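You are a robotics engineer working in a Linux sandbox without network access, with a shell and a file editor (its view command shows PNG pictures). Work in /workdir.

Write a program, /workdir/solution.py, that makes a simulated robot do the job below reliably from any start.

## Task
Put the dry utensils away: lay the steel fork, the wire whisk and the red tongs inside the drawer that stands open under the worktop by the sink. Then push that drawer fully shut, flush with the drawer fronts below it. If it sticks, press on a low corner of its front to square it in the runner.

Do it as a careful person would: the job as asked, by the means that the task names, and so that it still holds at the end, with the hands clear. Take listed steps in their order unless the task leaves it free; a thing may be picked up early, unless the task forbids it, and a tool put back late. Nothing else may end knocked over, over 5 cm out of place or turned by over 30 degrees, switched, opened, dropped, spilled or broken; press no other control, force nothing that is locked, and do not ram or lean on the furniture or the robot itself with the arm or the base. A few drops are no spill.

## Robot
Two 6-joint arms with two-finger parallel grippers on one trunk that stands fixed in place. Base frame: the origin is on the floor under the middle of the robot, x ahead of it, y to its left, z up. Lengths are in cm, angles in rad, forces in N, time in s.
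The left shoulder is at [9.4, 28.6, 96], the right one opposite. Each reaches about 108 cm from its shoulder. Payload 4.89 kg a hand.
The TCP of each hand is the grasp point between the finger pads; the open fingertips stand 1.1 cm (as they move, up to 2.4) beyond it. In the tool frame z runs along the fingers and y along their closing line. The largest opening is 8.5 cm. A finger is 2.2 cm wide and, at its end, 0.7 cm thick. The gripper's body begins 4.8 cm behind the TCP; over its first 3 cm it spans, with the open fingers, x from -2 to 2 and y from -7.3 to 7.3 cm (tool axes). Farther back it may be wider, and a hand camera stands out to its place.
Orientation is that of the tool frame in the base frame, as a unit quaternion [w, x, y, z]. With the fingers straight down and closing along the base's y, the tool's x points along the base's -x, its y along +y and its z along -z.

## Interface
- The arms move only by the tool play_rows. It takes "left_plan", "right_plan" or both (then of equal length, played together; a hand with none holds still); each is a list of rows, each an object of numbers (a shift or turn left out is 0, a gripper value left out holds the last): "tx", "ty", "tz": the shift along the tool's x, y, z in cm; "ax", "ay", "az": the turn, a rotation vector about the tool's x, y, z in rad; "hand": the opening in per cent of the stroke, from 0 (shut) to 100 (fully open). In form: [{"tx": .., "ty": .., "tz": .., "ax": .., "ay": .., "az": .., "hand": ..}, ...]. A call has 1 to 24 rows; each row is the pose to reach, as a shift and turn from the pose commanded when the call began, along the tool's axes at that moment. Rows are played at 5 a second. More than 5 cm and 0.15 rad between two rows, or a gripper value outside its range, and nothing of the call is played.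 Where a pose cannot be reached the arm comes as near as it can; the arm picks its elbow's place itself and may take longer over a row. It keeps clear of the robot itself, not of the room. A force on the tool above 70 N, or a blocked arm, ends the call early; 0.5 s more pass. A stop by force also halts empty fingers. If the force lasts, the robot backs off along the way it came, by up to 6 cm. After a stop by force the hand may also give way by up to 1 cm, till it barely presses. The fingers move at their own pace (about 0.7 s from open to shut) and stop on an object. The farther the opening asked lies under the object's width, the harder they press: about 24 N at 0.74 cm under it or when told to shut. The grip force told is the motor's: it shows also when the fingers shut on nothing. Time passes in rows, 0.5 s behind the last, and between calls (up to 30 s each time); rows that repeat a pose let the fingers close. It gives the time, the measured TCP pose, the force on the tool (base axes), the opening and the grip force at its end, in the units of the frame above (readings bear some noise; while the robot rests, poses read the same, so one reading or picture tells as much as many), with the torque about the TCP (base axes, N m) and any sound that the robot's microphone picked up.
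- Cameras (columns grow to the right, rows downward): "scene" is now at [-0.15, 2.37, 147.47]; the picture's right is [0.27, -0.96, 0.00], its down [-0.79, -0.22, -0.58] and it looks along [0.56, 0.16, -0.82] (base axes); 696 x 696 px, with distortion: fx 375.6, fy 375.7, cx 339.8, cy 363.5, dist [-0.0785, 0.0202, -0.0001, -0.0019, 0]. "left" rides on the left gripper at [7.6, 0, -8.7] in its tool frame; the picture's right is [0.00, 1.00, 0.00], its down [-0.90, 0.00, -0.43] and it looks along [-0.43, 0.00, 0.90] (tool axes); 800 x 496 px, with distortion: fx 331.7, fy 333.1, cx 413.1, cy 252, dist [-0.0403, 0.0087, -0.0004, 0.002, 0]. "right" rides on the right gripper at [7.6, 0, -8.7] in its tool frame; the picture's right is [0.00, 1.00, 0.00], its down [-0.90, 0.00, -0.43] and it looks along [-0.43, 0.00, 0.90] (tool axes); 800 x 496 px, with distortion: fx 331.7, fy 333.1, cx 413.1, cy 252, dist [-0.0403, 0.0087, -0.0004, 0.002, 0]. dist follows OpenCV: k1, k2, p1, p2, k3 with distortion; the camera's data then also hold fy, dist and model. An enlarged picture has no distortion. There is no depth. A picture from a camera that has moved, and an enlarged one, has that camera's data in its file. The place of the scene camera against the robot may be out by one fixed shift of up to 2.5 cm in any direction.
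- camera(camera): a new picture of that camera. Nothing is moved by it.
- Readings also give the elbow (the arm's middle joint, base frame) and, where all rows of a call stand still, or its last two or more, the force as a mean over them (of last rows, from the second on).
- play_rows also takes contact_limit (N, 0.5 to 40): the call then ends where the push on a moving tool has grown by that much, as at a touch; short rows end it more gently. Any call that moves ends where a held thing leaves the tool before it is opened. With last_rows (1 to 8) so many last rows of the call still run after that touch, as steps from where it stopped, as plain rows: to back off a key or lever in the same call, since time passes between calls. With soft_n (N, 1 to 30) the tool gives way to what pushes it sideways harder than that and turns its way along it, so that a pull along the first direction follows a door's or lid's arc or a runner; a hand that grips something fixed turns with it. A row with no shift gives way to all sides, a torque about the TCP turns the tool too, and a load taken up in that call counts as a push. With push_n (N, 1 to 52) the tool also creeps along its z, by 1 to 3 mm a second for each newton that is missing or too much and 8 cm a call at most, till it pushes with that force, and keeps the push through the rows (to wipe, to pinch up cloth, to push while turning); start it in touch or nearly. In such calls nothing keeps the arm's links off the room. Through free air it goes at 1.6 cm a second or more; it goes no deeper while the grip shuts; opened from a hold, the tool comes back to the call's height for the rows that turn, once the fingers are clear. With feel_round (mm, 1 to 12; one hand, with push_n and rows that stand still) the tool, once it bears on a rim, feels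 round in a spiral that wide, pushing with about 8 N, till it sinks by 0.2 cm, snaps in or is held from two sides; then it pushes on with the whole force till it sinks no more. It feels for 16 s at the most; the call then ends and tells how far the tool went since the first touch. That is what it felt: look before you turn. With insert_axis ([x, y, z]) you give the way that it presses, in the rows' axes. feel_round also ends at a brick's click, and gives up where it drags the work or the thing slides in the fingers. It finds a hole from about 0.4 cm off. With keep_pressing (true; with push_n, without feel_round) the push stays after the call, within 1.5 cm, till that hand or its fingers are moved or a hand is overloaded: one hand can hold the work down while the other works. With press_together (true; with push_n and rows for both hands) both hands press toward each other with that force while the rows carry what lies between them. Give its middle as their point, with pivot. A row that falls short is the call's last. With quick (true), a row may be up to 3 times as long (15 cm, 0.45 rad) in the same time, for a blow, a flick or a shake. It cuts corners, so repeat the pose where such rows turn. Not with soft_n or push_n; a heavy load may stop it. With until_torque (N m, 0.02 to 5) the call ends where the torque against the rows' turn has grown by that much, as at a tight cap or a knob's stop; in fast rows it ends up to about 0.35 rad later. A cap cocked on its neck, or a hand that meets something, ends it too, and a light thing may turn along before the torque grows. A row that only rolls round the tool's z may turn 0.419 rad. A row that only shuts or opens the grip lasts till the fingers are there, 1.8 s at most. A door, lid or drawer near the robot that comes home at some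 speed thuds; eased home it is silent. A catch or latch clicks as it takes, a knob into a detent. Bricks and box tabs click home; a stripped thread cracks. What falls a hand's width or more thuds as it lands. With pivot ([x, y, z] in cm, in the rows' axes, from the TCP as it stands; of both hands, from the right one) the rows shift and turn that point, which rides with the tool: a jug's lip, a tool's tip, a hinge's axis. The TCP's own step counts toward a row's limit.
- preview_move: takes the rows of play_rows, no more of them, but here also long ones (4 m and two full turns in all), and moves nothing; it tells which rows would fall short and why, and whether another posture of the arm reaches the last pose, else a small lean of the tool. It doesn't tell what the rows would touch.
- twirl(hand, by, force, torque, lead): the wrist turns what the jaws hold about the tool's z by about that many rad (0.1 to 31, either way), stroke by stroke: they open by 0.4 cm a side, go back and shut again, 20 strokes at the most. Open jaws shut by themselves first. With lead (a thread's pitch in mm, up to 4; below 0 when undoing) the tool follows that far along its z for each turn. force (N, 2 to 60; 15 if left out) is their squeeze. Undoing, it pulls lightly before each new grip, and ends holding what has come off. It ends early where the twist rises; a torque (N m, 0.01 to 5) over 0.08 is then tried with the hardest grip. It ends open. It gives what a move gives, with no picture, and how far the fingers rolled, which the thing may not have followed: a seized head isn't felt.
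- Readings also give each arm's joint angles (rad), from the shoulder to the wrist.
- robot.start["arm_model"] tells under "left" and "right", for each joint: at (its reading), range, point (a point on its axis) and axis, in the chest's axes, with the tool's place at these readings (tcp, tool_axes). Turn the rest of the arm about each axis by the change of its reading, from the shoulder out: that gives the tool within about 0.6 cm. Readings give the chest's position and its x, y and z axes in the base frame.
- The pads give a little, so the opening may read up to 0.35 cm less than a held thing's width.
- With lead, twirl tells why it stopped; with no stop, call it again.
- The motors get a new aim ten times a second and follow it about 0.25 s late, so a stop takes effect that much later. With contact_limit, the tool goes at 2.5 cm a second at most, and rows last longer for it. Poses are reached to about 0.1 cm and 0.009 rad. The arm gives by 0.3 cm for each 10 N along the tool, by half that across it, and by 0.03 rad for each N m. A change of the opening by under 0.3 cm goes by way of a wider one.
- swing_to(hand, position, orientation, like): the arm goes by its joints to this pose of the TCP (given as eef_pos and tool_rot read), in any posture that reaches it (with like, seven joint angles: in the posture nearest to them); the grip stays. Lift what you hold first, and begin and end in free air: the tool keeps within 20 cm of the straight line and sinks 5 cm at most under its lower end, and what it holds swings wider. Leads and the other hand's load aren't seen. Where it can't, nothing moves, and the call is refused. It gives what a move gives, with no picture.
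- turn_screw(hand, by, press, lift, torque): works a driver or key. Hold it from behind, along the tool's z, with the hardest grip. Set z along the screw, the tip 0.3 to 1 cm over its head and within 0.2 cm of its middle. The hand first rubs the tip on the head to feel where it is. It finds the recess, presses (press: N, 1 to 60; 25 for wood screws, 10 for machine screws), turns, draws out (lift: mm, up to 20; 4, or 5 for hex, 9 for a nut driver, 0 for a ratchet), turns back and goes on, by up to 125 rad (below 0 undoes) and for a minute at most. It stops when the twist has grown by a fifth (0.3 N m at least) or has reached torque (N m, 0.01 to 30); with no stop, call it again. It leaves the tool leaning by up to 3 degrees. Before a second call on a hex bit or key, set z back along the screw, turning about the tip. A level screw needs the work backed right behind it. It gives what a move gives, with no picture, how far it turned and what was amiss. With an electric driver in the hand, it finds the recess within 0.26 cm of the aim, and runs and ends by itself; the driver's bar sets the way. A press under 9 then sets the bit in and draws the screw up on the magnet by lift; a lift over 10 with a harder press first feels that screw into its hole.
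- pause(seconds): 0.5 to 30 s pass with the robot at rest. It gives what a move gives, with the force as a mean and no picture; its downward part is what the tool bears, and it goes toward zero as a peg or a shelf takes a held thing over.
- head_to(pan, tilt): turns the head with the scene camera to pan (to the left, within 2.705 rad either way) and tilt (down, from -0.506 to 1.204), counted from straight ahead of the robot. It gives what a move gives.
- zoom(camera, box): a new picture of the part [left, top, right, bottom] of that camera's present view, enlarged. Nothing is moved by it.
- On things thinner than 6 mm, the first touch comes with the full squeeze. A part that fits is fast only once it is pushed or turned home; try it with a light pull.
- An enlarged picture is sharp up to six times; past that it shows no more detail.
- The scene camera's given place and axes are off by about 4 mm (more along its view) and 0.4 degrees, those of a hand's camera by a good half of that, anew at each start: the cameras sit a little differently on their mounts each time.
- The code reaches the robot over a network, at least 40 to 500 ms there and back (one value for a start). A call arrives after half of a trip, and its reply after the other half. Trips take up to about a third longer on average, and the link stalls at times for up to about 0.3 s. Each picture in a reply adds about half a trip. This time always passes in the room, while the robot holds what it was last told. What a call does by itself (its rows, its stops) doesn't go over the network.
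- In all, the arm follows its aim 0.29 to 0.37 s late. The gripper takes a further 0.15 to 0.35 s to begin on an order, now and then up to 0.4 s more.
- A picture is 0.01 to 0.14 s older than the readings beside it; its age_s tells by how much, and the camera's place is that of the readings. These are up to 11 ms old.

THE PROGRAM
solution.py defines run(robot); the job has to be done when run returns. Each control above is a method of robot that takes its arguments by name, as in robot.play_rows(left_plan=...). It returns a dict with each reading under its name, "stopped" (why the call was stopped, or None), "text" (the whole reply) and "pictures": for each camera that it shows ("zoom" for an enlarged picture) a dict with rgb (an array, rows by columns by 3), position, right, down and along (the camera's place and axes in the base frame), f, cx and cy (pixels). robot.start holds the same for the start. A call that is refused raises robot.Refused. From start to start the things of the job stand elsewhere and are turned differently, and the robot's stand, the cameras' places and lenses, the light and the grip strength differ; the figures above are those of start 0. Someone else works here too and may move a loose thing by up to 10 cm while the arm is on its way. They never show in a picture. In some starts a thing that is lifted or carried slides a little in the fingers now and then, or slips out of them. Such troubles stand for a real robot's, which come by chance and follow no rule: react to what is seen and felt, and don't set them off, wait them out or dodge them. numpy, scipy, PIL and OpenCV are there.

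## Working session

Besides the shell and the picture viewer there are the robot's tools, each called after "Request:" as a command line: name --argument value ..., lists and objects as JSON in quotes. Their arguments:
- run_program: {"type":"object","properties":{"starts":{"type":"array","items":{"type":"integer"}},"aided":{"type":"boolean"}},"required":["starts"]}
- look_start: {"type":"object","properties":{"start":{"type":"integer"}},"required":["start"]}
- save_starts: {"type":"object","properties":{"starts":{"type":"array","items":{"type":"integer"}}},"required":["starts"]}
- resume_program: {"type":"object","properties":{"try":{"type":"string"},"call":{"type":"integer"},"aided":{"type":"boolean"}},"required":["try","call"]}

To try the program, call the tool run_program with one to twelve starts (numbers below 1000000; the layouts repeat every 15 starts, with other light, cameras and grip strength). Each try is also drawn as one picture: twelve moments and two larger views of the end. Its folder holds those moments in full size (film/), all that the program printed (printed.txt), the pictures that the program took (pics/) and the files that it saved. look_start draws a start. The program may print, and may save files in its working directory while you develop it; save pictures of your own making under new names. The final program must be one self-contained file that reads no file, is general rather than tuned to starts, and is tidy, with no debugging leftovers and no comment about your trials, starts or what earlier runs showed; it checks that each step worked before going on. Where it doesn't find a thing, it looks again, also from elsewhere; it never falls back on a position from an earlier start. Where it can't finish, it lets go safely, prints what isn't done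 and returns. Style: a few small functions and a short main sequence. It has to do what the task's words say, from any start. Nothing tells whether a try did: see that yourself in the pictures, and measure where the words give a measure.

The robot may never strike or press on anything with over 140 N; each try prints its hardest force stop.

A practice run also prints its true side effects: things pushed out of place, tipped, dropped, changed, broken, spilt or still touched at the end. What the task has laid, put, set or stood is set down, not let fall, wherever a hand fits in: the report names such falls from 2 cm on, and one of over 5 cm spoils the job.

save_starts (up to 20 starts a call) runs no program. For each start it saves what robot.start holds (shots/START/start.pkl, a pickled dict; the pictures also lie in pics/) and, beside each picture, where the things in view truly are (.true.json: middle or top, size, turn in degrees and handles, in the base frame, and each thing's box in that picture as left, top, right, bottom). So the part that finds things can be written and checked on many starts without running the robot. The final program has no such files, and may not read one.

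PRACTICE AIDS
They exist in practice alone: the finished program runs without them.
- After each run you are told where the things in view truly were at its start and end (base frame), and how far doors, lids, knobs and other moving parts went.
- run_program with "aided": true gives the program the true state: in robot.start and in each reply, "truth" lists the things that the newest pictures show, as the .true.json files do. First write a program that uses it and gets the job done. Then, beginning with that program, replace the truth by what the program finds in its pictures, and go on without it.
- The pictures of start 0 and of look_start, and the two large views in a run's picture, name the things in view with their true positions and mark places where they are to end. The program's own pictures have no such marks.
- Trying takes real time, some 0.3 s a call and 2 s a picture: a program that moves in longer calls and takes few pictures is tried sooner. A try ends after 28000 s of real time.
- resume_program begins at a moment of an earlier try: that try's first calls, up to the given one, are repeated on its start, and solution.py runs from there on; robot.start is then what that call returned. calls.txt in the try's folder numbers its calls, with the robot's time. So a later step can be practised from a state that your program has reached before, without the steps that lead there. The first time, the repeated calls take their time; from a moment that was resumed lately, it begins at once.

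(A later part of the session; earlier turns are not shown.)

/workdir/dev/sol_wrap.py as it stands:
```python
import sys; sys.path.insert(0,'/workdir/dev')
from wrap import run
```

```bash
cd /workdir; sed -n 560,1200p dev/main.py
```

```text
    def make_way(self, poses):
        """Takes this hand up to where it is in the least way of the other, which is to go through the poses."""
        hand, now, base = hand_balls(FULL_OPENING), self.pose(), self.world.base
        bearings = base[3] + self.inward * np.radians(np.arange(-30, 61, 10))
        rests = np.array([[*(from_frame(base, self.mount) + reach * level(bearing))[:2], height, 0, 0, bearing]
                          for reach in (24, 32, 40) for height in (128, 144) for bearing in bearings])
        rests = rests[self.room(rests, hand) > 2]
        gap = np.min([gap_to_balls(self.balls(rests, hand), balls) for balls in self.other.balls(poses, hand)], 0)
        distance = np.linalg.norm(rests[:, :3] - now[:3], axis=1)
        best = np.argmax(np.minimum(gap, 14) - 0.03 * distance)
        if distance[best] > 3:
            self.follow(*self.route_to(rests[best]))

    def travel(self, goal, *later):
        """Goes to the goal, after the other hand has made way for that and for the later poses."""
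        self.other.make_way(self.along([self.pose(), goal, *later], 6.0))
        self.follow(*self.route_to(goal))

    def picture(self, of=None):
        """A picture by the hand's camera, enlarged to show these points if any are given."""
        pose = self.pose()
        if of is None:
            data = self.world.call('camera', camera=self.side)['pictures'][self.side]
        else:
            pixels = self.camera.pixels((of - pose[:3]) @ tool_axes(pose))
            box = np.clip([pixels.min(0) - 15, pixels.max(0) + 15], 0, self.camera.clear.shape[::-1])
            data = self.world.call('zoom', camera=self.side, box=box.astype(int).ravel().tolist())['pictures']['zoom']
        return Picture(data, self.world.base, pose[:3] + hand_outlines(self.opening) @ tool_axes(pose).T)


# ---------------------------------------------------------------- looking

def plan_view(arm, corners, viewpoint):
    """The cost and pose for a picture that shows all the corners, clear of the fingers."""
    middle, camera = corners.mean(0), arm.camera
    away = np.arctan2(*(middle - from_frame(arm.world.base, arm.mount))[1::-1])
    lean, swing, yaw, distance = np.array(list(itertools.product(
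        np.radians(np.arange(-10, 61, 10)), (0, -0.7, 0.7), np.radians([90, 65, 115, 40, 0]), np.arange(34, 75, 5)))).T
    poses = np.column_stack([np.tile(middle, (len(lean), 1)),
                             -lean[:, None] * level(away + swing + np.pi / 2)[:, :2], yaw])
    axes = tool_axes(poses)
    sight = axes @ camera.axes @ unit(np.array([0, -0.27, 1]))
    poses[:, :3] -= distance[:, None] * sight + axes @ camera.eye
    across, down = np.moveaxis(camera.pixels((corners - poses[:, None, :3]) @ axes) / camera.clear.shape[::-1], -1, 0)
    usable = ((abs(across - 0.5) < 0.46) & (down > 0.04) & (down < 0.58)).all(1) & (poses[:, 2] > WORKTOP + 18)
    usable[usable] = arm.room(poses[usable], hand_balls(FULL_OPENING)) > 3
    aside = np.linalg.norm(distance[:, None] * sight[:, :2] + viewpoint, axis=1)
    cost = np.where(usable, distance + aside + 0.1 * np.linalg.norm(poses[:, :3] - arm.pose()[:3], axis=1), np.inf)
    return cost.min(), arm, poses[cost.argmin()]


def look_over(world, area, viewpoints=VIEWPOINTS):
    """Pictures of the area from one viewpoint after another, each by the hand that is best placed for it."""
    corners = np.array([[x, y, area[4]] for x in area[:2] for y in area[2:4]], float)
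    for viewpoint in viewpoints:
        views = sorted((plan_view(arm, corners, viewpoint) for arm in world.arms), key=lambda view: view[0])
        for _, arm, pose in (view for view in views if np.isfinite(view[0])):
            try:
                arm.travel(pose)
                arm.grip(FULL_OPENING)
                yield arm.picture(of=corners)
                break
            except Trouble as trouble:
                print(f'Leaving out a view, because {trouble}.')


def fit_drawer(world, picture, area, headings, cell, needed):
    """Sets the kitchen frame by the drawer and the worktop's edge, if the picture shows both."""
    score, place = Layer(picture, RIM).match(drawer_pattern(), area, headings, cell)
    base = np.array([*into_frame(place, world.base[:3])[:2], 0, world.base[3] - place[3]])
    turned = Picture(picture.data, base)
    ys = np.arange(12, 46, 0.2)
    edge = Layer(turned, RIM).scores(worktop_edge_pattern(), np.array([0, 0.2]), ys, [0])[0, :, 0]
    found = min(score, edge.max()) > needed
    if found:
        world.face = -ys[edge.argmax()]
        world.base = base + [0, world.face, 0, 0]
    return found


def find_drawer(world):
    """Finds the drawer roughly with the head's camera, then exactly with a hand's."""
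    for arm in world.arms:
        arm.go(raised_to(arm.pose(), 120))
    pan, tilt = world.readings['head pan, tilt']
    for aside, lower in ((0, 0), (-0.4, -0.15), (0.4, -0.15), (-0.8, 0), (0.8, 0)):
        if aside:
            world.call('head_to', pan=pan + aside, tilt=tilt + lower)
        picture = Picture(world.call('camera', camera='scene')['pictures']['scene'], world.base)
        if fit_drawer(world, picture, (15, 110, -90, 90), (-2.8, -0.35), 1.2, FAIR_FIT):
            break
    else:
        raise Trouble('the open drawer was not found')
    face = world.face
    for picture in look_over(world, (-FRONT_HALF - 1, FRONT_HALF + 1, face - 4, 5, FRONT_TOP)):
        if fit_drawer(world, picture, (-6, 6, face - 6, face + 6), (-0.07, 0.08), 0.4, GOOD_FIT):
            return
    raise Trouble("the drawer was not found again by a hand's camera")


def find_rack(world):
    """Finds the dish rack, which hands must keep clear of and which hides things."""
    top = WORKTOP + RACK_HEIGHT - 0.3
    for picture in look_over(world, (-18, WORKTOP_END, 16, 56, top)):
        score, place = Layer(picture, top).match(rack_pattern(), (-15, 20, 25, 48), (-0.4, 0.4), 0.8)
        if score > GOOD_FIT:
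            world.rack = np.array([*place[:2], WORKTOP, place[3]])
            return


def layer_for(world, picture, thing, z):
    return Layer(picture, z, thing is not TONGS, lambda points: world.in_sight(points, picture.eye, thing))


def find_again(world, picture, thing):
    """Notes the utensil's place, if the picture shows it near its last one; right there, a weaker fit will do."""
    x, y, z, heading = last = world.places[thing]
    layer, fits = layer_for(world, picture, thing, z), []
    for pattern in [PATTERNS[thing]] + TIPPED_OVER[thing]:
        fits.append(layer.match(layer.shown(pattern, last), (x - 12, x + 12, y - 12, y + 12),
                                (heading - 0.8, heading + 0.8)))
        if fits[0][0] > FAIR_FIT:
            break
    score, place = max(fits, key=lambda fit: fit[0])
    found = score > FAIR_FIT - 0.08 * same_place(place, last)
    if found:
        world.places[thing] = place
    return found


def survey(world, wanted, drawer_first=False, viewpoints=VIEWPOINTS):
    """Looks over the worktop and the drawer till these utensils are seen; tells whether that is beyond doubt."""
    drawer = (-INNER, INNER, world.face + 3, 3, FLOOR)
    worktop = [(-18, 30, -2, 26, WORKTOP), (-54, -4, -2, 38, WORKTOP), (-38, 14, -2, 30, WORKTOP)]
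    best, views = {thing: GOOD_FIT for thing in reversed(wanted)}, []   # the larger ones first: they hide the others
    world.places = {thing: place for thing, place in world.places.items() if thing not in wanted}

    def seek(thing, pattern, picture, area, doubt=0.0):
        score, place = layer_for(world, picture, thing, area[4]).match(pattern, area)
        score -= max(doubt, 0.05 * (area is drawer))                    # shadows along its walls look like handles
        if score > best[thing]:
            best[thing], world.places[thing] = score, place

    for viewpoint in viewpoints:
        for area in [drawer] + worktop if drawer_first else worktop + [drawer]:
            for picture in look_over(world, area, [viewpoint]):
                views.append((picture, area))
                for thing in reversed(UTENSILS):
                    if area is drawer and thing not in wanted and in_drawer(world, thing):
                        find_again(world, picture, thing)
                for thing in [thing for thing in best if best[thing] < SURE_FIT]:
                    seek(thing, PATTERNS[thing], picture, area)
            if min(best.values()) > SURE_FIT:
                return True
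        if min(best.values()) > GOOD_FIT:
            return False
    for thing in [thing for thing in wanted if thing not in world.places]:
        for pattern, view in itertools.product(TIPPED_OVER[thing], views):
            seek(thing, pattern, *view, doubt=0.05)
    return False


def in_drawer(world, thing):
    return thing in world.places and world.places[thing][2] == FLOOR


# ---------------------------------------------------------------- planning a utensil's way

@dataclass
class Grasp:
    arm: Arm
    thing: Utensil
    place: np.ndarray   # where the utensil lay when the grasp was planned
    grip: float         # where along it the fingers take hold
    flip: float         # 0 or pi: the hand's yaw against the utensil's heading
    pitch: float        # the hand's lean along the utensil
    roll: float         # and across it
    spare: float        # how much wider than needed the fingers open
    felt: bool = False  # whether the fingers got as far as the utensil

    def __post_init__(self):
        width = 2 * self.thing.line([self.grip])[0, 1]
        self.shut, self.narrow = min(width, self.thing.squeezed), width + self.thing.play
        self.opening = self.narrow + self.spare

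    def pose(self, places, upright=False):
        """The hand's pose on the utensil at these places, the shut fingertips just off the surface."""
        thing, heading = self.thing, places[..., 3]
        lean = (0 if upright else self.roll) * level(heading) + self.pitch * level(heading + np.pi / 2)
        pose = np.concatenate([places[..., :3] + self.grip * level(heading), lean[..., :2],
                               (heading + self.flip)[..., None]], -1)
        axes, height = tool_axes(pose), thing.line([self.grip])[0, 2]
        lift = 0.25 - (axes[..., 2, :] @ fingertips(self.shut).T).min(-1)
        return backed_off(pose + RAISE * height, ((lift - height) / -axes[..., 2, 2])[..., None])

    def awkwardness(self, failed):
        """Counts a leaning hand, a narrow or unbalanced hold, and likeness to grasps that failed at this place."""
        thing, likeness = self.thing, 0
        for old in (old for old in failed if same_place(old.place, self.place)):
            same_hold, same_view = abs(self.grip - old.grip) < 3, self.arm is old.arm and self.flip == old.flip
            likeness += 0.6 * (same_hold + same_view + (self.spare == old.spare))
            likeness += 1.6 * (same_hold if old.felt else same_view)
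        return (3 * abs(self.pitch) + thing.roll_cost * abs(self.roll) + 0.6 * abs(self.grip - thing.grips[0])
                + 0.36 * (not self.spare) + likeness)

    def load(self):
        """Balls in the tool frame for the hand with the utensil in it."""
        pose, balls = self.pose(np.zeros(4), upright=True), self.thing.balls(np.zeros(4))
        held = with_radii((balls[:, :3] - pose[:3]) @ tool_axes(pose), balls[:, 3])
        return np.vstack([hand_balls(self.shut), held])


def places_in_drawer(world, thing):
    """Places where the utensil fits, the best first, and their costs: off its spot, close to or across another."""
    places = np.array([[x, y, FLOOR, heading] for x in range(-18, 19, 2) for y in np.arange(-6, world.face + 7, -1.0)
                       for heading in np.radians(np.arange(0, 360, 15))])
    places = places[gap_to_boxes(thing.balls(places + 5 * RAISE[:4]), world.furniture(with_drawer=True)) > 0.3]
    costs = 0.15 * np.linalg.norm((places - thing.spot) * [1, 5, 0, 0], axis=1)
    for other in (other for other in UTENSILS if other is not thing):
        weight, place = (1, world.places[other]) if in_drawer(world, other) else (0.3, np.array(other.spot))
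        gaps = gap_to_balls(thing.balls(places), other.balls(place))
        costs += weight * np.interp(gaps, (-5, -0.3, 0.4, 2), (12, 7, 1, 0))
    return places[costs.argsort()], np.sort(costs)


def plan_laying(grasp, places, costs):
    """The whole cost of the best of these places for laying the utensil down with this grasp, and that place."""
    arm, thing, open_hand, best = grasp.arm, grasp.thing, hand_balls(grasp.narrow), (np.inf, None)
    poses, yaw = arm.unwound(grasp.pose(places, upright=True)), arm.unwound(grasp.pose(grasp.place))[5]
    stages = [(0, open_hand[2:]), (5, grasp.load()), (11, grasp.load()), (5, open_hand), (19, open_hand)]
    for batch in np.array_split(np.arange(len(places)), 12):
        if costs[batch[0]] + 1 > best[0]:
            break
        batch = batch[arm.room(poses[batch], open_hand, but=thing) > 0.3]
        room = np.min([arm.room(poses[batch] + RAISE * height, balls, but=thing) for height, balls in stages], 0)
        for k, gap in zip(batch[room > 0.3], room[room > 0.3]):
            cost = costs[k] + 0.15 * abs(poses[k, 5] - yaw) + 3 / min(gap, 3)
            if cost < best[0]:
                best = (cost, places[k])
    return best


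def drawn_out(grasp, pose):
    """Where the hand draws the utensil before lifting it, so that no end of it rises under the rack."""
    arm, thing, shifts = grasp.arm, grasp.thing, np.array([0, -2.5, 2.5, -4.5, 4.5, -6.5, 6.5])
    poses = pose + np.outer(shifts, [*level(grasp.place[3]), 0, 0, 0])
    room = np.minimum(arm.room(poses + RAISE * 5, grasp.load(), but=thing), 0) - 0.1 * abs(shifts)
    possible = arm.room(poses + RAISE * 0.5, hand_balls(grasp.shut), but=thing) > 0
    return poses[np.where(possible & possible[0], room, -np.inf).argmax()]


def plan_carry(grasp, start, goal, leeway=0.0):
    """The clearance and poses of a low way over the worktop and the drawer, turning early if there is room."""
    arm, load, ways = grasp.arm, grasp.load(), []
    start, goal = arm.unwound(start), arm.unwound(goal)
    tight = 1.3 - arm.room(start[None] + RAISE * 5, load, but=grasp.thing, leeway=leeway)[0]    # where it lies already
    crossings = [(x, y) for y in (5, 0, -6) for x in (*np.clip(start[0], (-14, -22), 14), goal[0])]
    for height, crossing, turned in itertools.product((5, 8, 12, 17), crossings, (1, 0.5, 0)):
        up, over = start + RAISE * height, raised_to(goal, start[2] + height)
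        edge = np.array([*crossing, *(up + turned * (over - up))[2:]])
        route = [up, edge, over, goal + RAISE * 4] if start[2] > RIM else [up, over, goal + RAISE * 4]
        poses = arm.along(route, 2.0)
        allowance = np.interp(np.linalg.norm(poses[:, :2] - start[:2], axis=1), (0, 6), (np.clip(tight, 0, 3), 0))
        room = (arm.room(poses, load, but=grasp.thing, leeway=leeway) + allowance).min()
        ways.append((min(room, 1.2) - 0.03 * height, room, route))
        if room > 1.2:
            break
    return max(ways, key=lambda way: way[0])[1:]


def plan_grasp(world, thing, failed):
    """The best way to take the utensil that lets it be carried and laid too, and its place in the drawer."""
    place, best, layings = world.places[thing], (np.inf, None, None), {}
    goals, goal_costs = places_in_drawer(world, thing)
    pitches, rolls = (np.radians(np.union1d(leans, np.negative(leans)))
                      for leans in ((0, 12, 25, 38, 50), (0, 6, 12, 18, 25, 35, 45)))
    grasps = [Grasp(arm, thing, place, *choice) for arm in world.arms
              for choice in itertools.product(thing.grips, (0, np.pi), pitches, rolls, (1.2, 0))]
    for cost, grasp in sorted(((grasp.awkwardness(failed), grasp) for grasp in grasps), key=lambda pair: pair[0]):
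        if cost + goal_costs[0] + 2 > best[0]:
            break
        arm, pose = grasp.arm, grasp.pose(place)
        poses = np.array([backed_off(pose, by) for by in (0.3, 4, 9, 13)] + [pose + RAISE * 6])
        room = arm.room(poses, np.vstack([hand_balls(grasp.opening), hand_balls(grasp.shut)[:2]]), but=thing).min()
        if room < 0.2:
            continue
        key = (arm, grasp.grip, grasp.flip, grasp.pitch)
        if key not in layings:
            layings[key] = plan_laying(grasp, goals, goal_costs)
        laying_cost, goal = layings[key]
        stretch, way = max(arm.joints(poses)['span'].max() - 78, 0), arm.unwound(pose) - arm.pose()
        cost += laying_cost + 0.5 / min(room, 1.2) + 0.3 * stretch + 0.01 * np.linalg.norm(way * [1, 1, 1, 0, 0, 10])
        if cost < best[0] and plan_carry(grasp, drawn_out(grasp, pose), grasp.pose(goal, upright=True))[0] > 0.6:
            best = (cost, grasp, goal)
    if best[1] is None:
        raise Trouble(f'no hand can take the {thing.name} from there to the drawer')
    return best[1:]


# ---------------------------------------------------------------- putting a utensil away

def lies_still(grasp):
    """Looks once more: does the utensil lie where the hand expects it?"""
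    world, thing = grasp.arm.world, grasp.thing
    expected = world.places[thing]
    if not find_again(world, grasp.arm.picture(), thing):
        raise Trouble(f'the {thing.name} could not be seen at the same place again')
    return same_place(expected, world.places[thing])


def line_up(grasp, goal):
    """Brings the hand close over the utensil; tells whether that stayed where it was meanwhile."""
    arm, thing = grasp.arm, grasp.thing
    pose = grasp.pose(grasp.place)
    arm.travel(backed_off(pose, 13), pose, *plan_carry(grasp, pose, grasp.pose(goal, upright=True))[1])
    arm.grip(FULL_OPENING)
    if not lies_still(grasp):
        return False
    arm.grip(grasp.opening)
    arm.follow(backed_off(grasp.pose(arm.world.places[thing]), 5))
    if not lies_still(grasp):
        arm.follow(backed_off(arm.pose(), 8))
        return False
    return True


def take(grasp):
    """Feels for the surface beside the utensil and shuts the fingers on it."""
    arm, thing = grasp.arm, grasp.thing
    place = arm.world.places[thing]
    pose = grasp.pose(place)
    arm.follow(backed_off(pose, 3.5))
    grasp.felt = True
    touched = arm.go(backed_off(pose, -1.6), shift=0.5, contact_limit=4)
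    now = arm.pose()
    tips_height = now[2] + (fingertips(grasp.opening) @ tool_axes(now)[2]).min() - place[2]
    if tips_height > 0.8:
        raise Trouble(f'a finger met something beside the {thing.name}')
    pose = pose + RAISE * (max(tips_height, -0.5) if touched else 0)
    if pose[2] < now[2] + 0.15:
        arm.follow(now + RAISE * 0.15)
        arm.grip(grasp.narrow - 0.3)
    arm.follow(pose)
    if not lies_still(grasp):
        raise Trouble(f'the {thing.name} moved between the fingers')
    arm.grip(0)
    if arm.opening < EMPTY_GRIP:
        raise Trouble(f'the fingers missed the {thing.name}')
    arm.follow(drawn_out(grasp, arm.pose()), shift=1)


def set_down(grasp, pose):
    """Lowers the utensil till it rests; lets it go if it has come down to about this pose."""
    arm = grasp.arm
    for limit in (5, 6):
        arm.go(pose - RAISE, shift=0.5, contact_limit=limit)
        if arm.pose()[2] < pose[2] + 0.6:
            break
    if arm.pose()[2] > pose[2] + 3:
        raise Trouble(f'the {grasp.thing.name} met something on its way down')
    arm.follow(arm.pose() + RAISE * 0.1)
    arm.grip(grasp.narrow)


def lay(grasp, goal):
    """Carries the utensil to its place in the drawer; if it cannot be laid there, takes it back."""
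    arm, start, pose = grasp.arm, grasp.arm.pose(), grasp.pose(goal, upright=True)
    route, done = plan_carry(grasp, start, pose, arm.strain_now() + 0.8)[1], []
    try:
        for point in route:
            done.append(arm.pose())
            arm.follow(point, shift=2.5, **({'contact_limit': 8} if point is route[-1] else {}))
            if arm.opening < EMPTY_GRIP:
                raise Trouble(f'the {grasp.thing.name} slipped out')
        set_down(grasp, pose)
    except Trouble:
        arm.grip(0)
        if arm.opening > EMPTY_GRIP:
            arm.follow(*done[:0:-1], start + RAISE * 3, shift=2.5)
            set_down(grasp, start)
        raise
    arm.world.places[grasp.thing] = goal
    arm.follow(pose + RAISE * 19)
    arm.grip(FULL_OPENING)


def clear_hands(world):
    """Lowers whatever a hand still holds till it rests, lets it go, and lifts the hands."""
    for arm in world.arms:
        if EMPTY_GRIP < arm.opening and world.readings[f'{arm.side}_gripper_force'] > 4:
            arm.go(arm.pose() - RAISE * (arm.pose()[2] - FLOOR), shift=0.5, contact_limit=5)
            arm.grip(arm.opening + 3)
        arm.grip(max(arm.opening, 3))
        if arm.pose()[2] < WORKTOP + 10:
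            arm.go(raised_to(arm.pose(), WORKTOP + 12))


def put_away(world, thing):
    """Lays the utensil in the drawer and sees that it lies there; after a mishap, looks for it and tries again."""
    failed = []
    for _ in range(10):
        try:
            grasp, goal = plan_grasp(world, thing, failed)
        except Trouble as trouble:
            if not in_drawer(world, thing):
                del world.places[thing]         # it must not bar the way to a utensil that it lies on
            return print(f'Leaving it for now, because {trouble}.')
        laid = False
        try:
            if not line_up(grasp, goal):
                continue
            take(grasp)
            lay(grasp, goal)
            laid = True
            if find_again(world, grasp.arm.picture(), thing):
                return
        except Trouble as trouble:
            print(f'Looking again, because {trouble}.')
            failed.append(grasp)
            clear_hands(world)
        last = world.places[thing]
        sure = survey(world, [thing], laid, np.roll(VIEWPOINTS, len(failed) // 3, 0))
        if laid and not sure and not in_drawer(world, thing):
            print(f'The {thing.name} could not be seen clearly, but came down in the drawer by feel.')
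            world.places[thing] = last
        world.places.setdefault(thing, last)    # if unseen from afar, it is sought from close over its last place
        if laid and in_drawer(world, thing):
            return


# ---------------------------------------------------------------- shutting the drawer

def push_pose(x, y, z, lean, swing, yaw):
    """The pose in which the shut fingertips, leaning toward the cupboard, touch a front at y."""
    pose = np.array([x, y, z, *(lean * level(np.array(swing)))[:2], yaw + swing])
    tips = fingertips(0) @ tool_axes(pose).T
    pose[:3] -= [tips[:, 0].mean(), tips[:, 1].max(), tips[:, 2].mean()]
    return pose


def tips_at(arm):
    pose = arm.pose()
    return pose[1] + (fingertips(0) @ tool_axes(pose)[1]).max()


def plan_pushes(world, spots):
    """Arms and their poses, the best first, to push the drawer home at a spot (x, z) and feel the front below."""
    options, hand = [], hand_balls(0)
    ys = (world.face - 2, max(world.face - 1, -10), max(world.face - 1, OVERHANG - 1.5), OVERHANG)
    for arm, (rank, (x, z)), first, last, swing, yaw in itertools.product(
            world.arms, enumerate(spots), (0.3, 0.15, 0.8), (0.8, 1.05), (0, -0.45, 0.45, -0.9), (np.pi / 2, np.pi)):
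        route = [push_pose(x, y, z, lean, swing, yaw) for y, lean in zip(ys, (first, last, last, last))]
        below = push_pose(x, OVERHANG, FRONT_LOW - 2.5, last, swing, yaw)
        way_back = [below - 2 * AHEAD, route[-1] - 2 * AHEAD, backed_off(route[-1], 12)]
        route = [backed_off(route[0], 10), *route, below]
        room = min(arm.route_room(route[:2], hand).min(),
                   arm.route_room(route[1:] + way_back, hand[4:], with_drawer=False).min())
        if room > 0.5:
            options.append((0.3 * rank + abs(swing) + last + 0.1 * yaw + 2 / min(room, 2), arm, route))
    return [option[1:] for option in sorted(options, key=lambda option: option[0])]


def get_ready_to_push(world, spots):
    for arm, route in plan_pushes(world, spots):
        with contextlib.suppress(Trouble):
            arm.travel(*route)
            arm.grip(0)
            return arm, route[1:]
    raise Trouble('no hand can push on that part of the drawer')


def touch(arm, pose):
    """Feels lightly for a front at about this pose; gives its y."""
    arm.follow(pose - 2 * AHEAD)
    arm.go(pose + 1.5 * AHEAD, shift=0.2, contact_limit=3)
    y = tips_at(arm)
    arm.follow(pose - 2 * AHEAD)
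    return y


def push(world, spots, force):
    """Pushes the drawer till it stops; gives how far its front then stands proud of the one below."""
    arm, (start, midway, nearly, home, below) = get_ready_to_push(world, spots)
    try:
        arm.follow(start, shift=2)
        for pose, shift in ((midway, 1), (nearly, 1), (home + 2 * AHEAD, 0.2)):
            if arm.go(pose, shift=shift, contact_limit=force):
                break
        world.face = min(tips_at(arm), OVERHANG)
        if world.face < OVERHANG - 1.2:
            return OVERHANG - world.face
        front, lower_front = touch(arm, home), touch(arm, below)
        arm.follow(home - 2 * AHEAD)
        return lower_front - front
    finally:
        arm.go(backed_off(arm.pose(), 10))


def shut_drawer(world):
    """Pushes beside the handle; if the drawer sticks, presses on its low corners in turn."""
    middle = [(x, z) for x in (-13, 13, -18, -23) for z in (80, 83)]
    left, right = ([(side * x, FRONT_LOW + z) for z in (2, 4) for x in (27, 24, 20)] for side in (-1, 1))
    for spots, force in ((middle, 20), (left, 30), (right, 30), (middle, 30), (left, 40), (right, 40), (middle, 40)):
        try:
            if push(world, spots, force) < 0.25:
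                return True
        except Trouble as trouble:
            print(f'Trying another push, because {trouble}.')
    return False


def run(robot):
    world, shut = World(robot), False
    try:
        find_drawer(world)
        find_rack(world)
        for viewpoints in (VIEWPOINTS, VIEWPOINTS[::-1]):
            left = [thing for thing in UTENSILS if not in_drawer(world, thing)]
            if left:
                survey(world, left, viewpoints=viewpoints)
            for thing in (thing for thing in left if thing in world.places):
                put_away(world, thing)
        if all(in_drawer(world, thing) for thing in UTENSILS):
            shut = shut_drawer(world)
    except Trouble as trouble:
        print(f'Stopped, because {trouble}.')
        clear_hands(world)
    for thing in UTENSILS:
        if not in_drawer(world, thing):
            print(f'Not done: laying the {thing.name} in the drawer.')
    print('The drawer is shut.' if shut else 'Not done: shutting the drawer.')
```

```bash
cd /workdir; cp dev/sol_wrap.py solution.py; cat dev/digest.py; ls runs | tail -5
```

```text
import sys,glob,re
for f in sorted(glob.glob('/workdir/runs/'+sys.argv[1]+'/log.txt')):
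    L=open(f).read().split('\n'); out=[]
    for l in L:
        m=re.match(r'\s+match (\w+) ([\d.]+) .*?(?:err (\S+) (\S+) (\S+)deg)? [\d.]+s',l)
        if m:
            n,s=m[1],float(m[2]); ok=m[3] and abs(float(m[3]))<2.5 and abs(float(m[4]))<1.2 and abs(float(m[5]))<12
            if n=='other': out.append('%.2f'%s)
            elif ok: out.append(n[0]+'%.2f'%s if s<.72 else n[0])
            elif s>.5: out.append('!%s%.2f'%(n[0],s)+('' if m[3] else '?'))
        elif 'TROUBLE' in l or 'SHORT' in l: out.append('\n   ['+l[:110]+']')
        elif '< plan_grasp' in l: out.append('<'+re.sub(r'\s+',' ',l.split('plan_grasp ')[1]).replace('pitch ','p').replace('roll ','r').replace('flip ','f').split(' goal')[0]+'>')
        elif '< push' in l or l.startswith('end'): out.append(l.split('< ')[-1])
        elif 'heard' in l and 'click' not in l: out.append('('+l.split()[0]+' '+re.search(r"heard: ([^']*)",l)[1]+')')
        elif 'stop:' in l and 'TOUCH' not in l and 'None' not in l and 'click' not in l: out.append('{'+l[:80]+'}')
    print(f.split('/')[3],' '.join(out))
034_start239
035_start243
035_start245
035_start247
035_start252
```

Request:
run_program --starts '[255,256,257,258,259,260,261,262,263,264,268,269]' --aided true

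```text
start 255: the program ran to its end; ended at 239 s after 111 calls; force stops 0; side effects: none; picture: runs/036_start255/film.png
truly, at the start (base frame, cm): fork middle [55.6, 54.2, 92.1], turned 126.0 degrees; top sink drawer inside top [59.2, 18.4, 76.8], turned -45.0 degrees; whisk middle [64.2, 22.7, 93.7], turned 173.0 degrees; tongs middle [41.7, 39.7, 92.5], turned -33.0 degrees; top sink drawer middle [54.5, 13.7, 78.7], slid to 30.0 (shut 0.0, open 47.5); dish rack middle [89.8, 37.5, 97.3], turned -45.0 degrees; sponge middle [58.0, 69.3, 92.6]; dish brush middle [74.2, 67.2, 93.0], turned 25.0 degrees; washing-up liquid middle [69.3, 83.5, 102.2], turned -45.0 degrees
truly, at the end (base frame, cm): fork middle [61.6, 40.8, 77.8], turned 90.0 degrees; whisk middle [74.8, 23.2, 79.4], turned -61.0 degrees; tongs middle [78.3, 27.3, 78.2], turned 119.0 degrees; top sink drawer middle [75.7, 35.0, 78.7], slid to -0.0 (shut 0.0, open 47.5); second sink drawer middle [75.7, 35.0, 64.1], slid to -0.0 (shut 0.0, open 47.5)
truly, parts that move: top sink drawer slides from 0 (shut) to 475 (open) mm: 300 at the start, 0 to 300 on the way, -0 at the end; second sink drawer slides from 0 (shut) to 475 (open) mm: 0 at the start, 0 to 0 on the way, -0 at the end; third sink drawer slides from 0 (shut) to 475 (open) mm: 0 at the start, 0 to 0 on the way, 0 at the end
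Looking again, because the whisk slipped out.
The drawer is shut.

start 256: the program ran to its end; ended at 225 s after 112 calls; force stops 0; side effects: none; picture: runs/036_start256/film.png
truly, at the start (base frame, cm): fork middle [72.1, 32.1, 92.1], turned 130.0 degrees; top sink drawer inside top [80.4, -2.8, 76.8], turned -45.0 degrees; whisk middle [88.6, 0.8, 93.7], turned 138.0 degrees; tongs middle [59.0, 25.9, 92.5], turned 123.0 degrees; top sink drawer middle [75.7, -7.5, 78.7], slid to 30.0 (shut 0.0, open 47.5); tap spout middle [61.4, 81.2, 118.2], turned to 0.0 degrees (shut 0.0, open 60.0); tap lever middle [71.1, 82.5, 98.2], turned to 0.0 degrees (shut 0.0, open 40.0); sponge middle [79.2, 48.1, 92.6]
truly, at the end (base frame, cm): fork middle [82.1, 18.5, 77.8], turned 90.0 degrees; whisk middle [95.9, 0.8, 79.2], turned -64.0 degrees; tongs middle [99.7, 3.4, 78.2], turned 120.0 degrees; top sink drawer middle [96.9, 13.8, 78.7], slid to -0.0 (shut 0.0, open 47.5); second sink drawer middle [96.9, 13.8, 64.1], slid to -0.0 (shut 0.0, open 47.5)
truly, parts that move: top sink drawer slides from 0 (shut) to 475 (open) mm: 300 at the start, -0 to 300 on the way, -0 at the end; tap spout turns from 0 (shut) to 60 (open) degrees: 0 at the start, 0 to 0 on the way, 0 at the end; tap lever turns from 0 (shut) to 40 (open) degrees: 0 at the start, 0 to 0 on the way, 0 at the end; second sink drawer slides from 0 (shut) to 475 (open) mm: 0 at the start, 0 to 0 on the way, -0 at the end; third sink drawer slides from 0 (shut) to 475 (open) mm: 0 at the start, 0 to 0 on the way, 0 at the end
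The drawer is shut.

start 257: the program ran to its end; ended at 230 s after 107 calls; force stops 0; side effects: none; picture: runs/036_start257/film.png
truly, at the start (base frame, cm): fork middle [77.4, 28.1, 92.1], turned -42.0 degrees; top sink drawer inside top [80.4, -2.8, 76.8], turned -45.0 degrees; whisk middle [94.5, -9.0, 93.7], turned -67.0 degrees; tongs middle [67.0, 28.6, 92.5], turned 129.0 degrees; top sink drawer middle [75.7, -7.5, 78.7], slid to 30.0 (shut 0.0, open 47.5); sponge middle [79.2, 48.1, 92.6]; dish brush middle [95.5, 46.0, 93.0], turned 25.0 degrees; washing-up liquid middle [90.5, 62.2, 102.2], turned -45.0 degrees; dish rack middle [111.0, 16.3, 97.3], turned -45.0 degrees
truly, at the end (base frame, cm): fork middle [83.0, 18.9, 77.8], turned -75.0 degrees; whisk middle [97.2, 1.8, 79.2], turned -62.0 degrees; tongs middle [100.3, 3.7, 78.2], turned 120.0 degrees; top sink drawer middle [97.0, 13.7, 78.7], slid to -0.0 (shut 0.0, open 47.5); second sink drawer middle [97.0, 13.7, 64.1], slid to -0.0 (shut 0.0, open 47.5)
truly, parts that move: top sink drawer slides from 0 (shut) to 475 (open) mm: 300 at the start, 0 to 300 on the way, -0 at the end; second sink drawer slides from 0 (shut) to 475 (open) mm: 0 at the start, 0 to 0 on the way, -0 at the end; third sink drawer slides from 0 (shut) to 475 (open) mm: 0 at the start, 0 to 0 on the way, 0 at the end
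Looking again, because the fork could not be seen at the same place again.
The drawer is shut.

start 258: the program ran to its end; ended at 194 s after 93 calls; force stops 0; side effects: none; picture: runs/036_start258/film.png
truly, at the start (base frame, cm): fork middle [86.5, -4.9, 92.1], turned 70.0 degrees; top sink drawer inside top [64.9, -28.9, 76.8], turned -90.0 degrees; whisk middle [72.7, -41.7, 93.7], turned -71.0 degrees; tongs middle [76.2, -1.0, 92.5], turned 90.0 degrees; top sink drawer middle [58.2, -28.9, 78.7], slid to 30.0 (shut 0.0, open 47.5)
truly, at the end (base frame, cm): fork middle [82.0, -15.3, 77.8], turned 45.0 degrees; whisk middle [79.0, -37.3, 79.4], turned -105.0 degrees; tongs middle [83.3, -38.5, 78.2], turned 75.0 degrees; top sink drawer middle [88.2, -28.9, 78.7], slid to -0.0 (shut 0.0, open 47.5); second sink drawer middle [88.2, -28.9, 64.1], slid to -0.0 (shut 0.0, open 47.5)
truly, parts that move: top sink drawer slides from 0 (shut) to 475 (open) mm: 300 at the start, 0 to 300 on the way, -0 at the end; second sink drawer slides from 0 (shut) to 475 (open) mm: 0 at the start, 0 to 0 on the way, -0 at the end; third sink drawer slides from 0 (shut) to 475 (open) mm: 0 at the start, 0 to 0 on the way, 0 at the end
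The drawer is shut.

start 259: the program ran to its end; ended at 223 s after 94 calls; force stops 0; side effects: none; picture: runs/036_start259/film.png
truly, at the start (base frame, cm): fork middle [60.2, 53.7, 92.1], turned -53.0 degrees; top sink drawer inside top [59.2, 18.4, 76.8], turned -45.0 degrees; whisk middle [69.2, 17.3, 93.7], turned 119.0 degrees; tongs middle [47.6, 37.8, 92.5], turned 104.0 degrees; top sink drawer middle [54.5, 13.7, 78.7], slid to 30.0 (shut 0.0, open 47.5); sponge middle [58.0, 69.3, 92.6]; dish brush middle [74.2, 67.2, 93.0], turned 25.0 degrees
truly, at the end (base frame, cm): fork middle [61.0, 40.2, 77.8], turned -75.0 degrees; whisk middle [74.7, 22.0, 79.4], turned -61.0 degrees; tongs middle [77.5, 26.5, 78.2], turned 120.0 degrees; top sink drawer middle [75.7, 34.9, 78.7], slid to -0.0 (shut 0.0, open 47.5); second sink drawer middle [75.7, 34.9, 64.1], slid to -0.0 (shut 0.0, open 47.5)
truly, parts that move: top sink drawer slides from 0 (shut) to 475 (open) mm: 300 at the start, -0 to 300 on the way, -0 at the end; second sink drawer slides from 0 (shut) to 475 (open) mm: 0 at the start, 0 to 0 on the way, -0 at the end; third sink drawer slides from 0 (shut) to 475 (open) mm: 0 at the start, 0 to 0 on the way, 0 at the end
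The drawer is shut.

start 260: the program ran to its end; ended at 219 s after 108 calls; force stops 0; side effects: none; picture: runs/036_start260/film.png
truly, at the start (base frame, cm): fork middle [81.9, 1.3, 92.1], turned 85.0 degrees; top sink drawer inside top [59.9, -23.9, 76.8], turned -90.0 degrees; whisk middle [63.6, -30.4, 93.7], turned -101.0 degrees; tongs middle [69.0, 10.9, 92.7], turned 82.0 degrees; top sink drawer middle [53.3, -23.9, 78.7], slid to 30.0 (shut 0.0, open 47.5)
truly, at the end (base frame, cm): fork middle [76.7, -9.8, 77.8], turned 45.0 degrees; whisk middle [74.0, -31.6, 79.4], turned -106.0 degrees; tongs middle [78.5, -30.6, 78.2], turned 74.0 degrees; top sink drawer middle [83.3, -23.9, 78.7], slid to -0.0 (shut 0.0, open 47.5); second sink drawer middle [83.3, -23.9, 64.1], slid to -0.0 (shut 0.0, open 47.5)
truly, parts that move: top sink drawer slides from 0 (shut) to 475 (open) mm: 300 at the start, 0 to 300 on the way, -0 at the end; second sink drawer slides from 0 (shut) to 475 (open) mm: 0 at the start, 0 to 0 on the way, -0 at the end
Looking again, because the whisk could not be seen at the same place again.
The drawer is shut.

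start 261: the program ran to its end; ended at 211 s after 95 calls; force stops 0; side effects: none; picture: runs/036_start261/film.png
truly, at the start (base frame, cm): fork middle [88.8, 2.2, 92.1], turned 98.0 degrees; top sink drawer inside top [69.9, -23.9, 76.8], turned -90.0 degrees; whisk middle [73.5, -31.6, 93.7], turned -75.0 degrees; tongs middle [74.8, 11.7, 92.7], turned -114.0 degrees; top sink drawer middle [63.2, -23.9, 78.7], slid to 30.0 (shut 0.0, open 47.5)
truly, at the end (base frame, cm): fork middle [86.8, -11.8, 77.8], turned 60.0 degrees; whisk middle [84.0, -31.7, 79.4], turned -106.0 degrees; tongs middle [88.4, -32.7, 78.2], turned 76.0 degrees; top sink drawer middle [93.2, -23.9, 78.7], slid to -0.0 (shut 0.0, open 47.5); second sink drawer middle [93.2, -23.9, 64.1], slid to -0.0 (shut 0.0, open 47.5)
truly, parts that move: top sink drawer slides from 0 (shut) to 475 (open) mm: 300 at the start, -0 to 300 on the way, -0 at the end; second sink drawer slides from 0 (shut) to 475 (open) mm: 0 at the start, 0 to 0 on the way, -0 at the end; third sink drawer slides from 0 (shut) to 475 (open) mm: 0 at the start, 0 to 0 on the way, 0 at the end
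The drawer is shut.

start 262: the program ran to its end; ended at 218 s after 95 calls; force stops 0; side effects: none; picture: runs/036_start262/film.png
truly, at the start (base frame, cm): fork middle [67.2, -6.4, 92.1], turned 8.0 degrees; top sink drawer inside top [49.9, -23.9, 76.8], turned -90.0 degrees; whisk middle [55.5, -32.1, 93.7], turned -102.0 degrees; tongs middle [58.5, 12.2, 92.7], turned -93.0 degrees; top sink drawer middle [43.3, -23.9, 78.7], slid to 30.0 (shut 0.0, open 47.5)
truly, at the end (base frame, cm): fork middle [66.9, -10.0, 77.8], turned 45.0 degrees; whisk middle [63.6, -31.7, 79.4], turned -106.0 degrees; tongs middle [68.4, -31.2, 78.2], turned 75.0 degrees; top sink drawer middle [73.3, -23.9, 78.7], slid to -0.0 (shut 0.0, open 47.5)
truly, parts that move: top sink drawer slides from 0 (shut) to 475 (open) mm: 300 at the start, 0 to 300 on the way, -0 at the end; second sink drawer slides from 0 (shut) to 475 (open) mm: 0 at the start, 0 to 0 on the way, -0 at the end; right sink cupboard door turns from 0 (shut) to 94 (open) degrees: 0 at the start, 0 to 0 on the way, 0 at the end
The drawer is shut.

start 263: the program ran to its end; ended at 242 s after 99 calls; force stops 0; side effects: none; picture: runs/036_start263/film.png
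truly, at the start (base frame, cm): fork middle [82.0, 3.0, 92.1], turned -90.0 degrees; top sink drawer inside top [59.9, -23.9, 76.8], turned -90.0 degrees; whisk middle [73.1, -35.4, 93.7], turned -94.0 degrees; tongs middle [73.7, 4.4, 92.5], turned 94.0 degrees; top sink drawer middle [53.3, -23.9, 78.7], slid to 30.0 (shut 0.0, open 47.5); sponge middle [95.0, 13.0, 92.6]
truly, at the end (base frame, cm): fork middle [77.0, -9.6, 77.8], turned -135.0 degrees; whisk middle [75.1, -32.2, 79.2], turned -106.0 degrees; tongs middle [79.5, -30.9, 78.2], turned 75.0 degrees; top sink drawer middle [83.3, -23.9, 78.7], slid to -0.0 (shut 0.0, open 47.5); second sink drawer middle [83.3, -23.9, 64.1], slid to -0.0 (shut 0.0, open 47.5)
truly, parts that move: top sink drawer slides from 0 (shut) to 475 (open) mm: 300 at the start, 0 to 300 on the way, -0 at the end; second sink drawer slides from 0 (shut) to 475 (open) mm: 0 at the start, 0 to 0 on the way, -0 at the end; third sink drawer slides from 0 (shut) to 475 (open) mm: 0 at the start, 0 to 0 on the way, 0 at the end
The drawer is shut.

start 264: the program ran to its end; ended at 216 s after 103 calls; force stops 0; side effects: none; picture: runs/036_start264/film.png
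truly, at the start (base frame, cm): fork middle [71.1, 35.1, 92.1], turned 128.0 degrees; top sink drawer inside top [80.4, -2.8, 76.8], turned -45.0 degrees; whisk middle [87.1, -5.8, 93.7], turned -55.0 degrees; tongs middle [65.8, 23.9, 92.5], turned 159.0 degrees; top sink drawer middle [75.7, -7.5, 78.7], slid to 30.0 (shut 0.0, open 47.5); sponge middle [79.2, 48.1, 92.6]
truly, at the end (base frame, cm): fork middle [82.2, 19.1, 77.8], turned 90.0 degrees; whisk middle [96.7, 1.6, 79.2], turned -63.0 degrees; tongs middle [99.9, 3.4, 78.2], turned 120.0 degrees; top sink drawer middle [96.9, 13.8, 78.7], slid to 0.0 (shut 0.0, open 47.5); second sink drawer middle [96.9, 13.8, 64.1], slid to -0.0 (shut 0.0, open 47.5)
truly, parts that move: top sink drawer slides from 0 (shut) to 475 (open) mm: 300 at the start, -0 to 300 on the way, 0 at the end; second sink drawer slides from 0 (shut) to 475 (open) mm: 0 at the start, 0 to 0 on the way, -0 at the end; third sink drawer slides from 0 (shut) to 475 (open) mm: 0 at the start, 0 to 0 on the way, 0 at the end
The drawer is shut.

start 268: the program ran to its end; ended at 198 s after 97 calls; force stops 0; side effects: none; picture: runs/036_start268/film.png
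truly, at the start (base frame, cm): fork middle [85.0, 3.1, 92.1], turned 98.0 degrees; top sink drawer inside top [59.9, -23.9, 76.8], turned -90.0 degrees; whisk middle [72.2, -33.1, 93.7], turned 88.0 degrees; tongs middle [71.4, -0.5, 92.5], turned 101.0 degrees; top sink drawer middle [53.3, -23.9, 78.7], slid to 30.0 (shut 0.0, open 47.5)
truly, at the end (base frame, cm): fork middle [77.2, -9.8, 77.8], turned 45.0 degrees; top sink drawer middle [83.3, -23.9, 78.7], slid to -0.0 (shut 0.0, open 47.5); second sink drawer middle [83.3, -23.9, 64.1], slid to -0.0 (shut 0.0, open 47.5)
truly, parts that move: top sink drawer slides from 0 (shut) to 475 (open) mm: 300 at the start, 0 to 300 on the way, -0 at the end; second sink drawer slides from 0 (shut) to 475 (open) mm: 0 at the start, 0 to 0 on the way, -0 at the end
The drawer is shut.

start 269: the program ran to its end; ended at 221 s after 95 calls; force stops 0; side effects: none; picture: runs/036_start269/film.png
truly, at the start (base frame, cm): fork middle [82.8, 22.1, 92.1], turned -52.0 degrees; top sink drawer inside top [87.5, -9.9, 76.8], turned -45.0 degrees; whisk middle [100.5, -10.7, 93.7], turned -48.0 degrees; tongs middle [73.8, 10.5, 92.5], turned -49.0 degrees; top sink drawer middle [82.8, -14.6, 78.7], slid to 30.0 (shut 0.0, open 47.5)
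truly, at the end (base frame, cm): fork middle [90.1, 12.2, 77.8], turned -74.0 degrees; whisk middle [104.2, -5.5, 79.2], turned -63.0 degrees; tongs middle [108.8, -3.3, 78.2], turned 120.0 degrees; top sink drawer middle [104.0, 6.6, 78.7], slid to -0.0 (shut 0.0, open 47.5); second sink drawer middle [104.0, 6.6, 64.1], slid to -0.0 (shut 0.0, open 47.5)
truly, parts that move: top sink drawer slides from 0 (shut) to 475 (open) mm: 300 at the start, 0 to 300 on the way, -0 at the end; second sink drawer slides from 0 (shut) to 475 (open) mm: 0 at the start, 0 to 0 on the way, -0 at the end; third sink drawer slides from 0 (shut) to 475 (open) mm: 0 at the start, 0 to 0 on the way, 0 at the end
The drawer is shut.
```

```bash
cd /workdir; cp dev/main_v6.py solution.py; python dev/digest.py '036*'; cat dev/chk.py
```

```text
036_start255 0.75 0.98 0.93 w t f <left at -1.3 f0 p0 r0 o3.2> f f f f <left at -4.0 f3 p0 r0 o5.2> w w w0.66 
   [46 < lay TROUBLE the whisk slipped out] w <left at -8.0 f3 p0 r0 o4.0> w w w w <left at -1.0 f0 p0 r0 o7.0> t t t t push 0.02 end 111 239.0
036_start256 0.77 0.87 0.99 w t0.60 f t0.48 t <left at -1.3 f0 p0 r0 o3.2> f f f f <right at -4.0 f3 p0 r-25 o5.2> w w <right at -4.0 f3 p0 r-25 o5.2> w w w w <right at -1.0 f0 p0 r-6 o7.0> t t t t push 0.00 end 112 225.1
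036_start257 0.76 0.89 0.97 w t f <left at -1.3 f0 p0 r0 o3.2> f f <left at -1.3 f0 p0 r0 o3.2> f f f f <right at -4.0 f3 p0 r18 o5.2> w w w w <left at -1.0 f3 p25 r0 o7.0> t t t t push 0.03 end 107 230.4
036_start258 0.67 0.91 0.99 w t f f <right at -1.3 f3 p-12 r0 o3.2> f f f f <right at -4.0 f0 p0 r0 o5.2> w w w w <right at -1.0 f3 p0 r0 o7.0> t t t t push 0.00 end 93 194.2
036_start259 0.87 0.99 0.98 t0.31 w t f <left at -1.3 f3 p0 r0 o3.2> f f f f <left at -4.0 f0 p0 r0 o5.2> w w w w <left at -1.0 f3 p0 r0 o7.0> t t t t push 0.01 end 94 222.3
036_start260 0.85 0.97 0.98 w t f0.63 f0.71 <right at -1.3 f3 p-12 r0 o3.2> f f f f <right at -4.0 f0 p0 r0 o5.2> w0.66 w <right at -4.0 f3 p0 r0 o5.2> w w w w <left at -1.0 f0 p0 r0 o7.0> t t t t push 0.02 end 108 219.1
036_start261 0.77 0.96 0.92 w t f <left at -1.3 f0 p25 r0 o3.2> f f f f <right at -4.0 f0 p0 r0 o5.2> w0.68 w w w <right at -1.0 f0 p12 r0 o7.0> t0.70 t t t push -0.01 end 95 210.5
036_start262 0.88 0.99 0.99 w f0.62 t f <left at -1.3 f0 p0 r0 o3.2> f f f f <right at -4.0 f3 p0 r0 o5.2> w w w w <left at -1.0 f0 p0 r0 o7.0> t t t t push -0.02 end 95 217.8
036_start263 0.73 0.98 0.96 w t f <left at -1.3 f3 p-12 r0 o3.2> f f f f <right at -4.0 f3 p0 r18 o5.2> w w w w <left at -1.0 f3 p0 r0 o7.0> t t t t push 0.02 end 99 241.7
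036_start264 0.78 0.93 0.97 w t f <left at -1.3 f0 p0 r0 o3.2> f f f f <left at -4.0 f3 p-12 r0 o5.2> w w <right at -4.0 f0 p0 r18 o5.2> w w w w <left at -1.0 f3 p25 r0 o7.0> t t t t push 0.00 end 103 215.6
036_start268 0.83 1.00 0.97 w t f0.70 f <left at -1.3 f0 p25 r0 o3.2> f f f f <right at -4.0 f3 p0 r-12 o5.2> w w w w <right at -1.0 f0 p0 r0 o7.0> t t t t push -0.03 end 97 198.4
036_start269 0.86 0.86 0.89 w t f <left at -1.3 f3 p0 r0 o3.2> f f f f <right at -4.0 f0 p-12 r25 o5.2> w0.64 w0.60 w0.70 w <right at -1.0 f0 p0 r6 o7.0> t t t t push 0.01 end 95 220.5
import sys,glob,cv2,util
ims=[]
for run in sys.argv[1:]:
    fs=sorted(glob.glob(f'/workdir/runs/{run}/film/*.png'))[-2:]
    ps=[f for f in sorted(glob.glob(f'/workdir/runs/{run}/pics/*.png')) if 'left' in f or 'right' in f or 'zoom' in f][-1:]
    for f in ps+fs:
        im=cv2.imread(f)[...,::-1].copy(); s=500/im.shape[0]; im=cv2.resize(im,None,fx=s,fy=s)
        im=cv2.copyMakeBorder(im,0,0,0,max(0,810-im.shape[1]),0)[:, :810] if f in ps else im
        cv2.putText(im,run+' '+f.split('/')[-1],(5,20),0,.6,(255,0,255),2); ims.append(im)
import numpy as np
rows=[np.hstack(ims[k:k+3]) for k in range(0,len(ims),3)]
cv2.imwrite('/tmp/o.png',np.vstack(rows)[...,::-1])
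```

```bash
cd /workdir; cp dev/main.py dev/main_v7.py; cp dev/main.py solution.py; awk 'length>120{print FILENAME": "FNR}' solution.py; grep -n -i -E "truth|debug|open\(|pickle|trial|todo|start [0-9]" solution.py; python - <<'E'
import ast,re
src=open('solution.py').read(); t=ast.parse(src)
names=[n.name for n in ast.walk(t) if isinstance(n,(ast.FunctionDef,ast.ClassDef))]
for n in t.body:
    if isinstance(n,ast.Assign):
        for x in ast.walk(n.targets[0]):
            if isinstance(x,ast.Name): names.append(x.id)
print('unused:',[n for n in names if len(re.findall(r'\b'+n+r'\b',src))<2])
print(sorted(((n.end_lineno-n.lineno+1,n.name) for n in ast.walk(t) if isinstance(n,ast.FunctionDef)),reverse=True)[:8])
E
python dev/chk.py 036_start268 036_start255
```

```text
unused: ['run', '__post_init__']
[(31, 'put_away'), (30, 'survey'), (27, 'plan_grasp'), (23, 'take'), (20, 'scores'), (20, 'run'), (20, 'lay'), (20, 'joints')]
```

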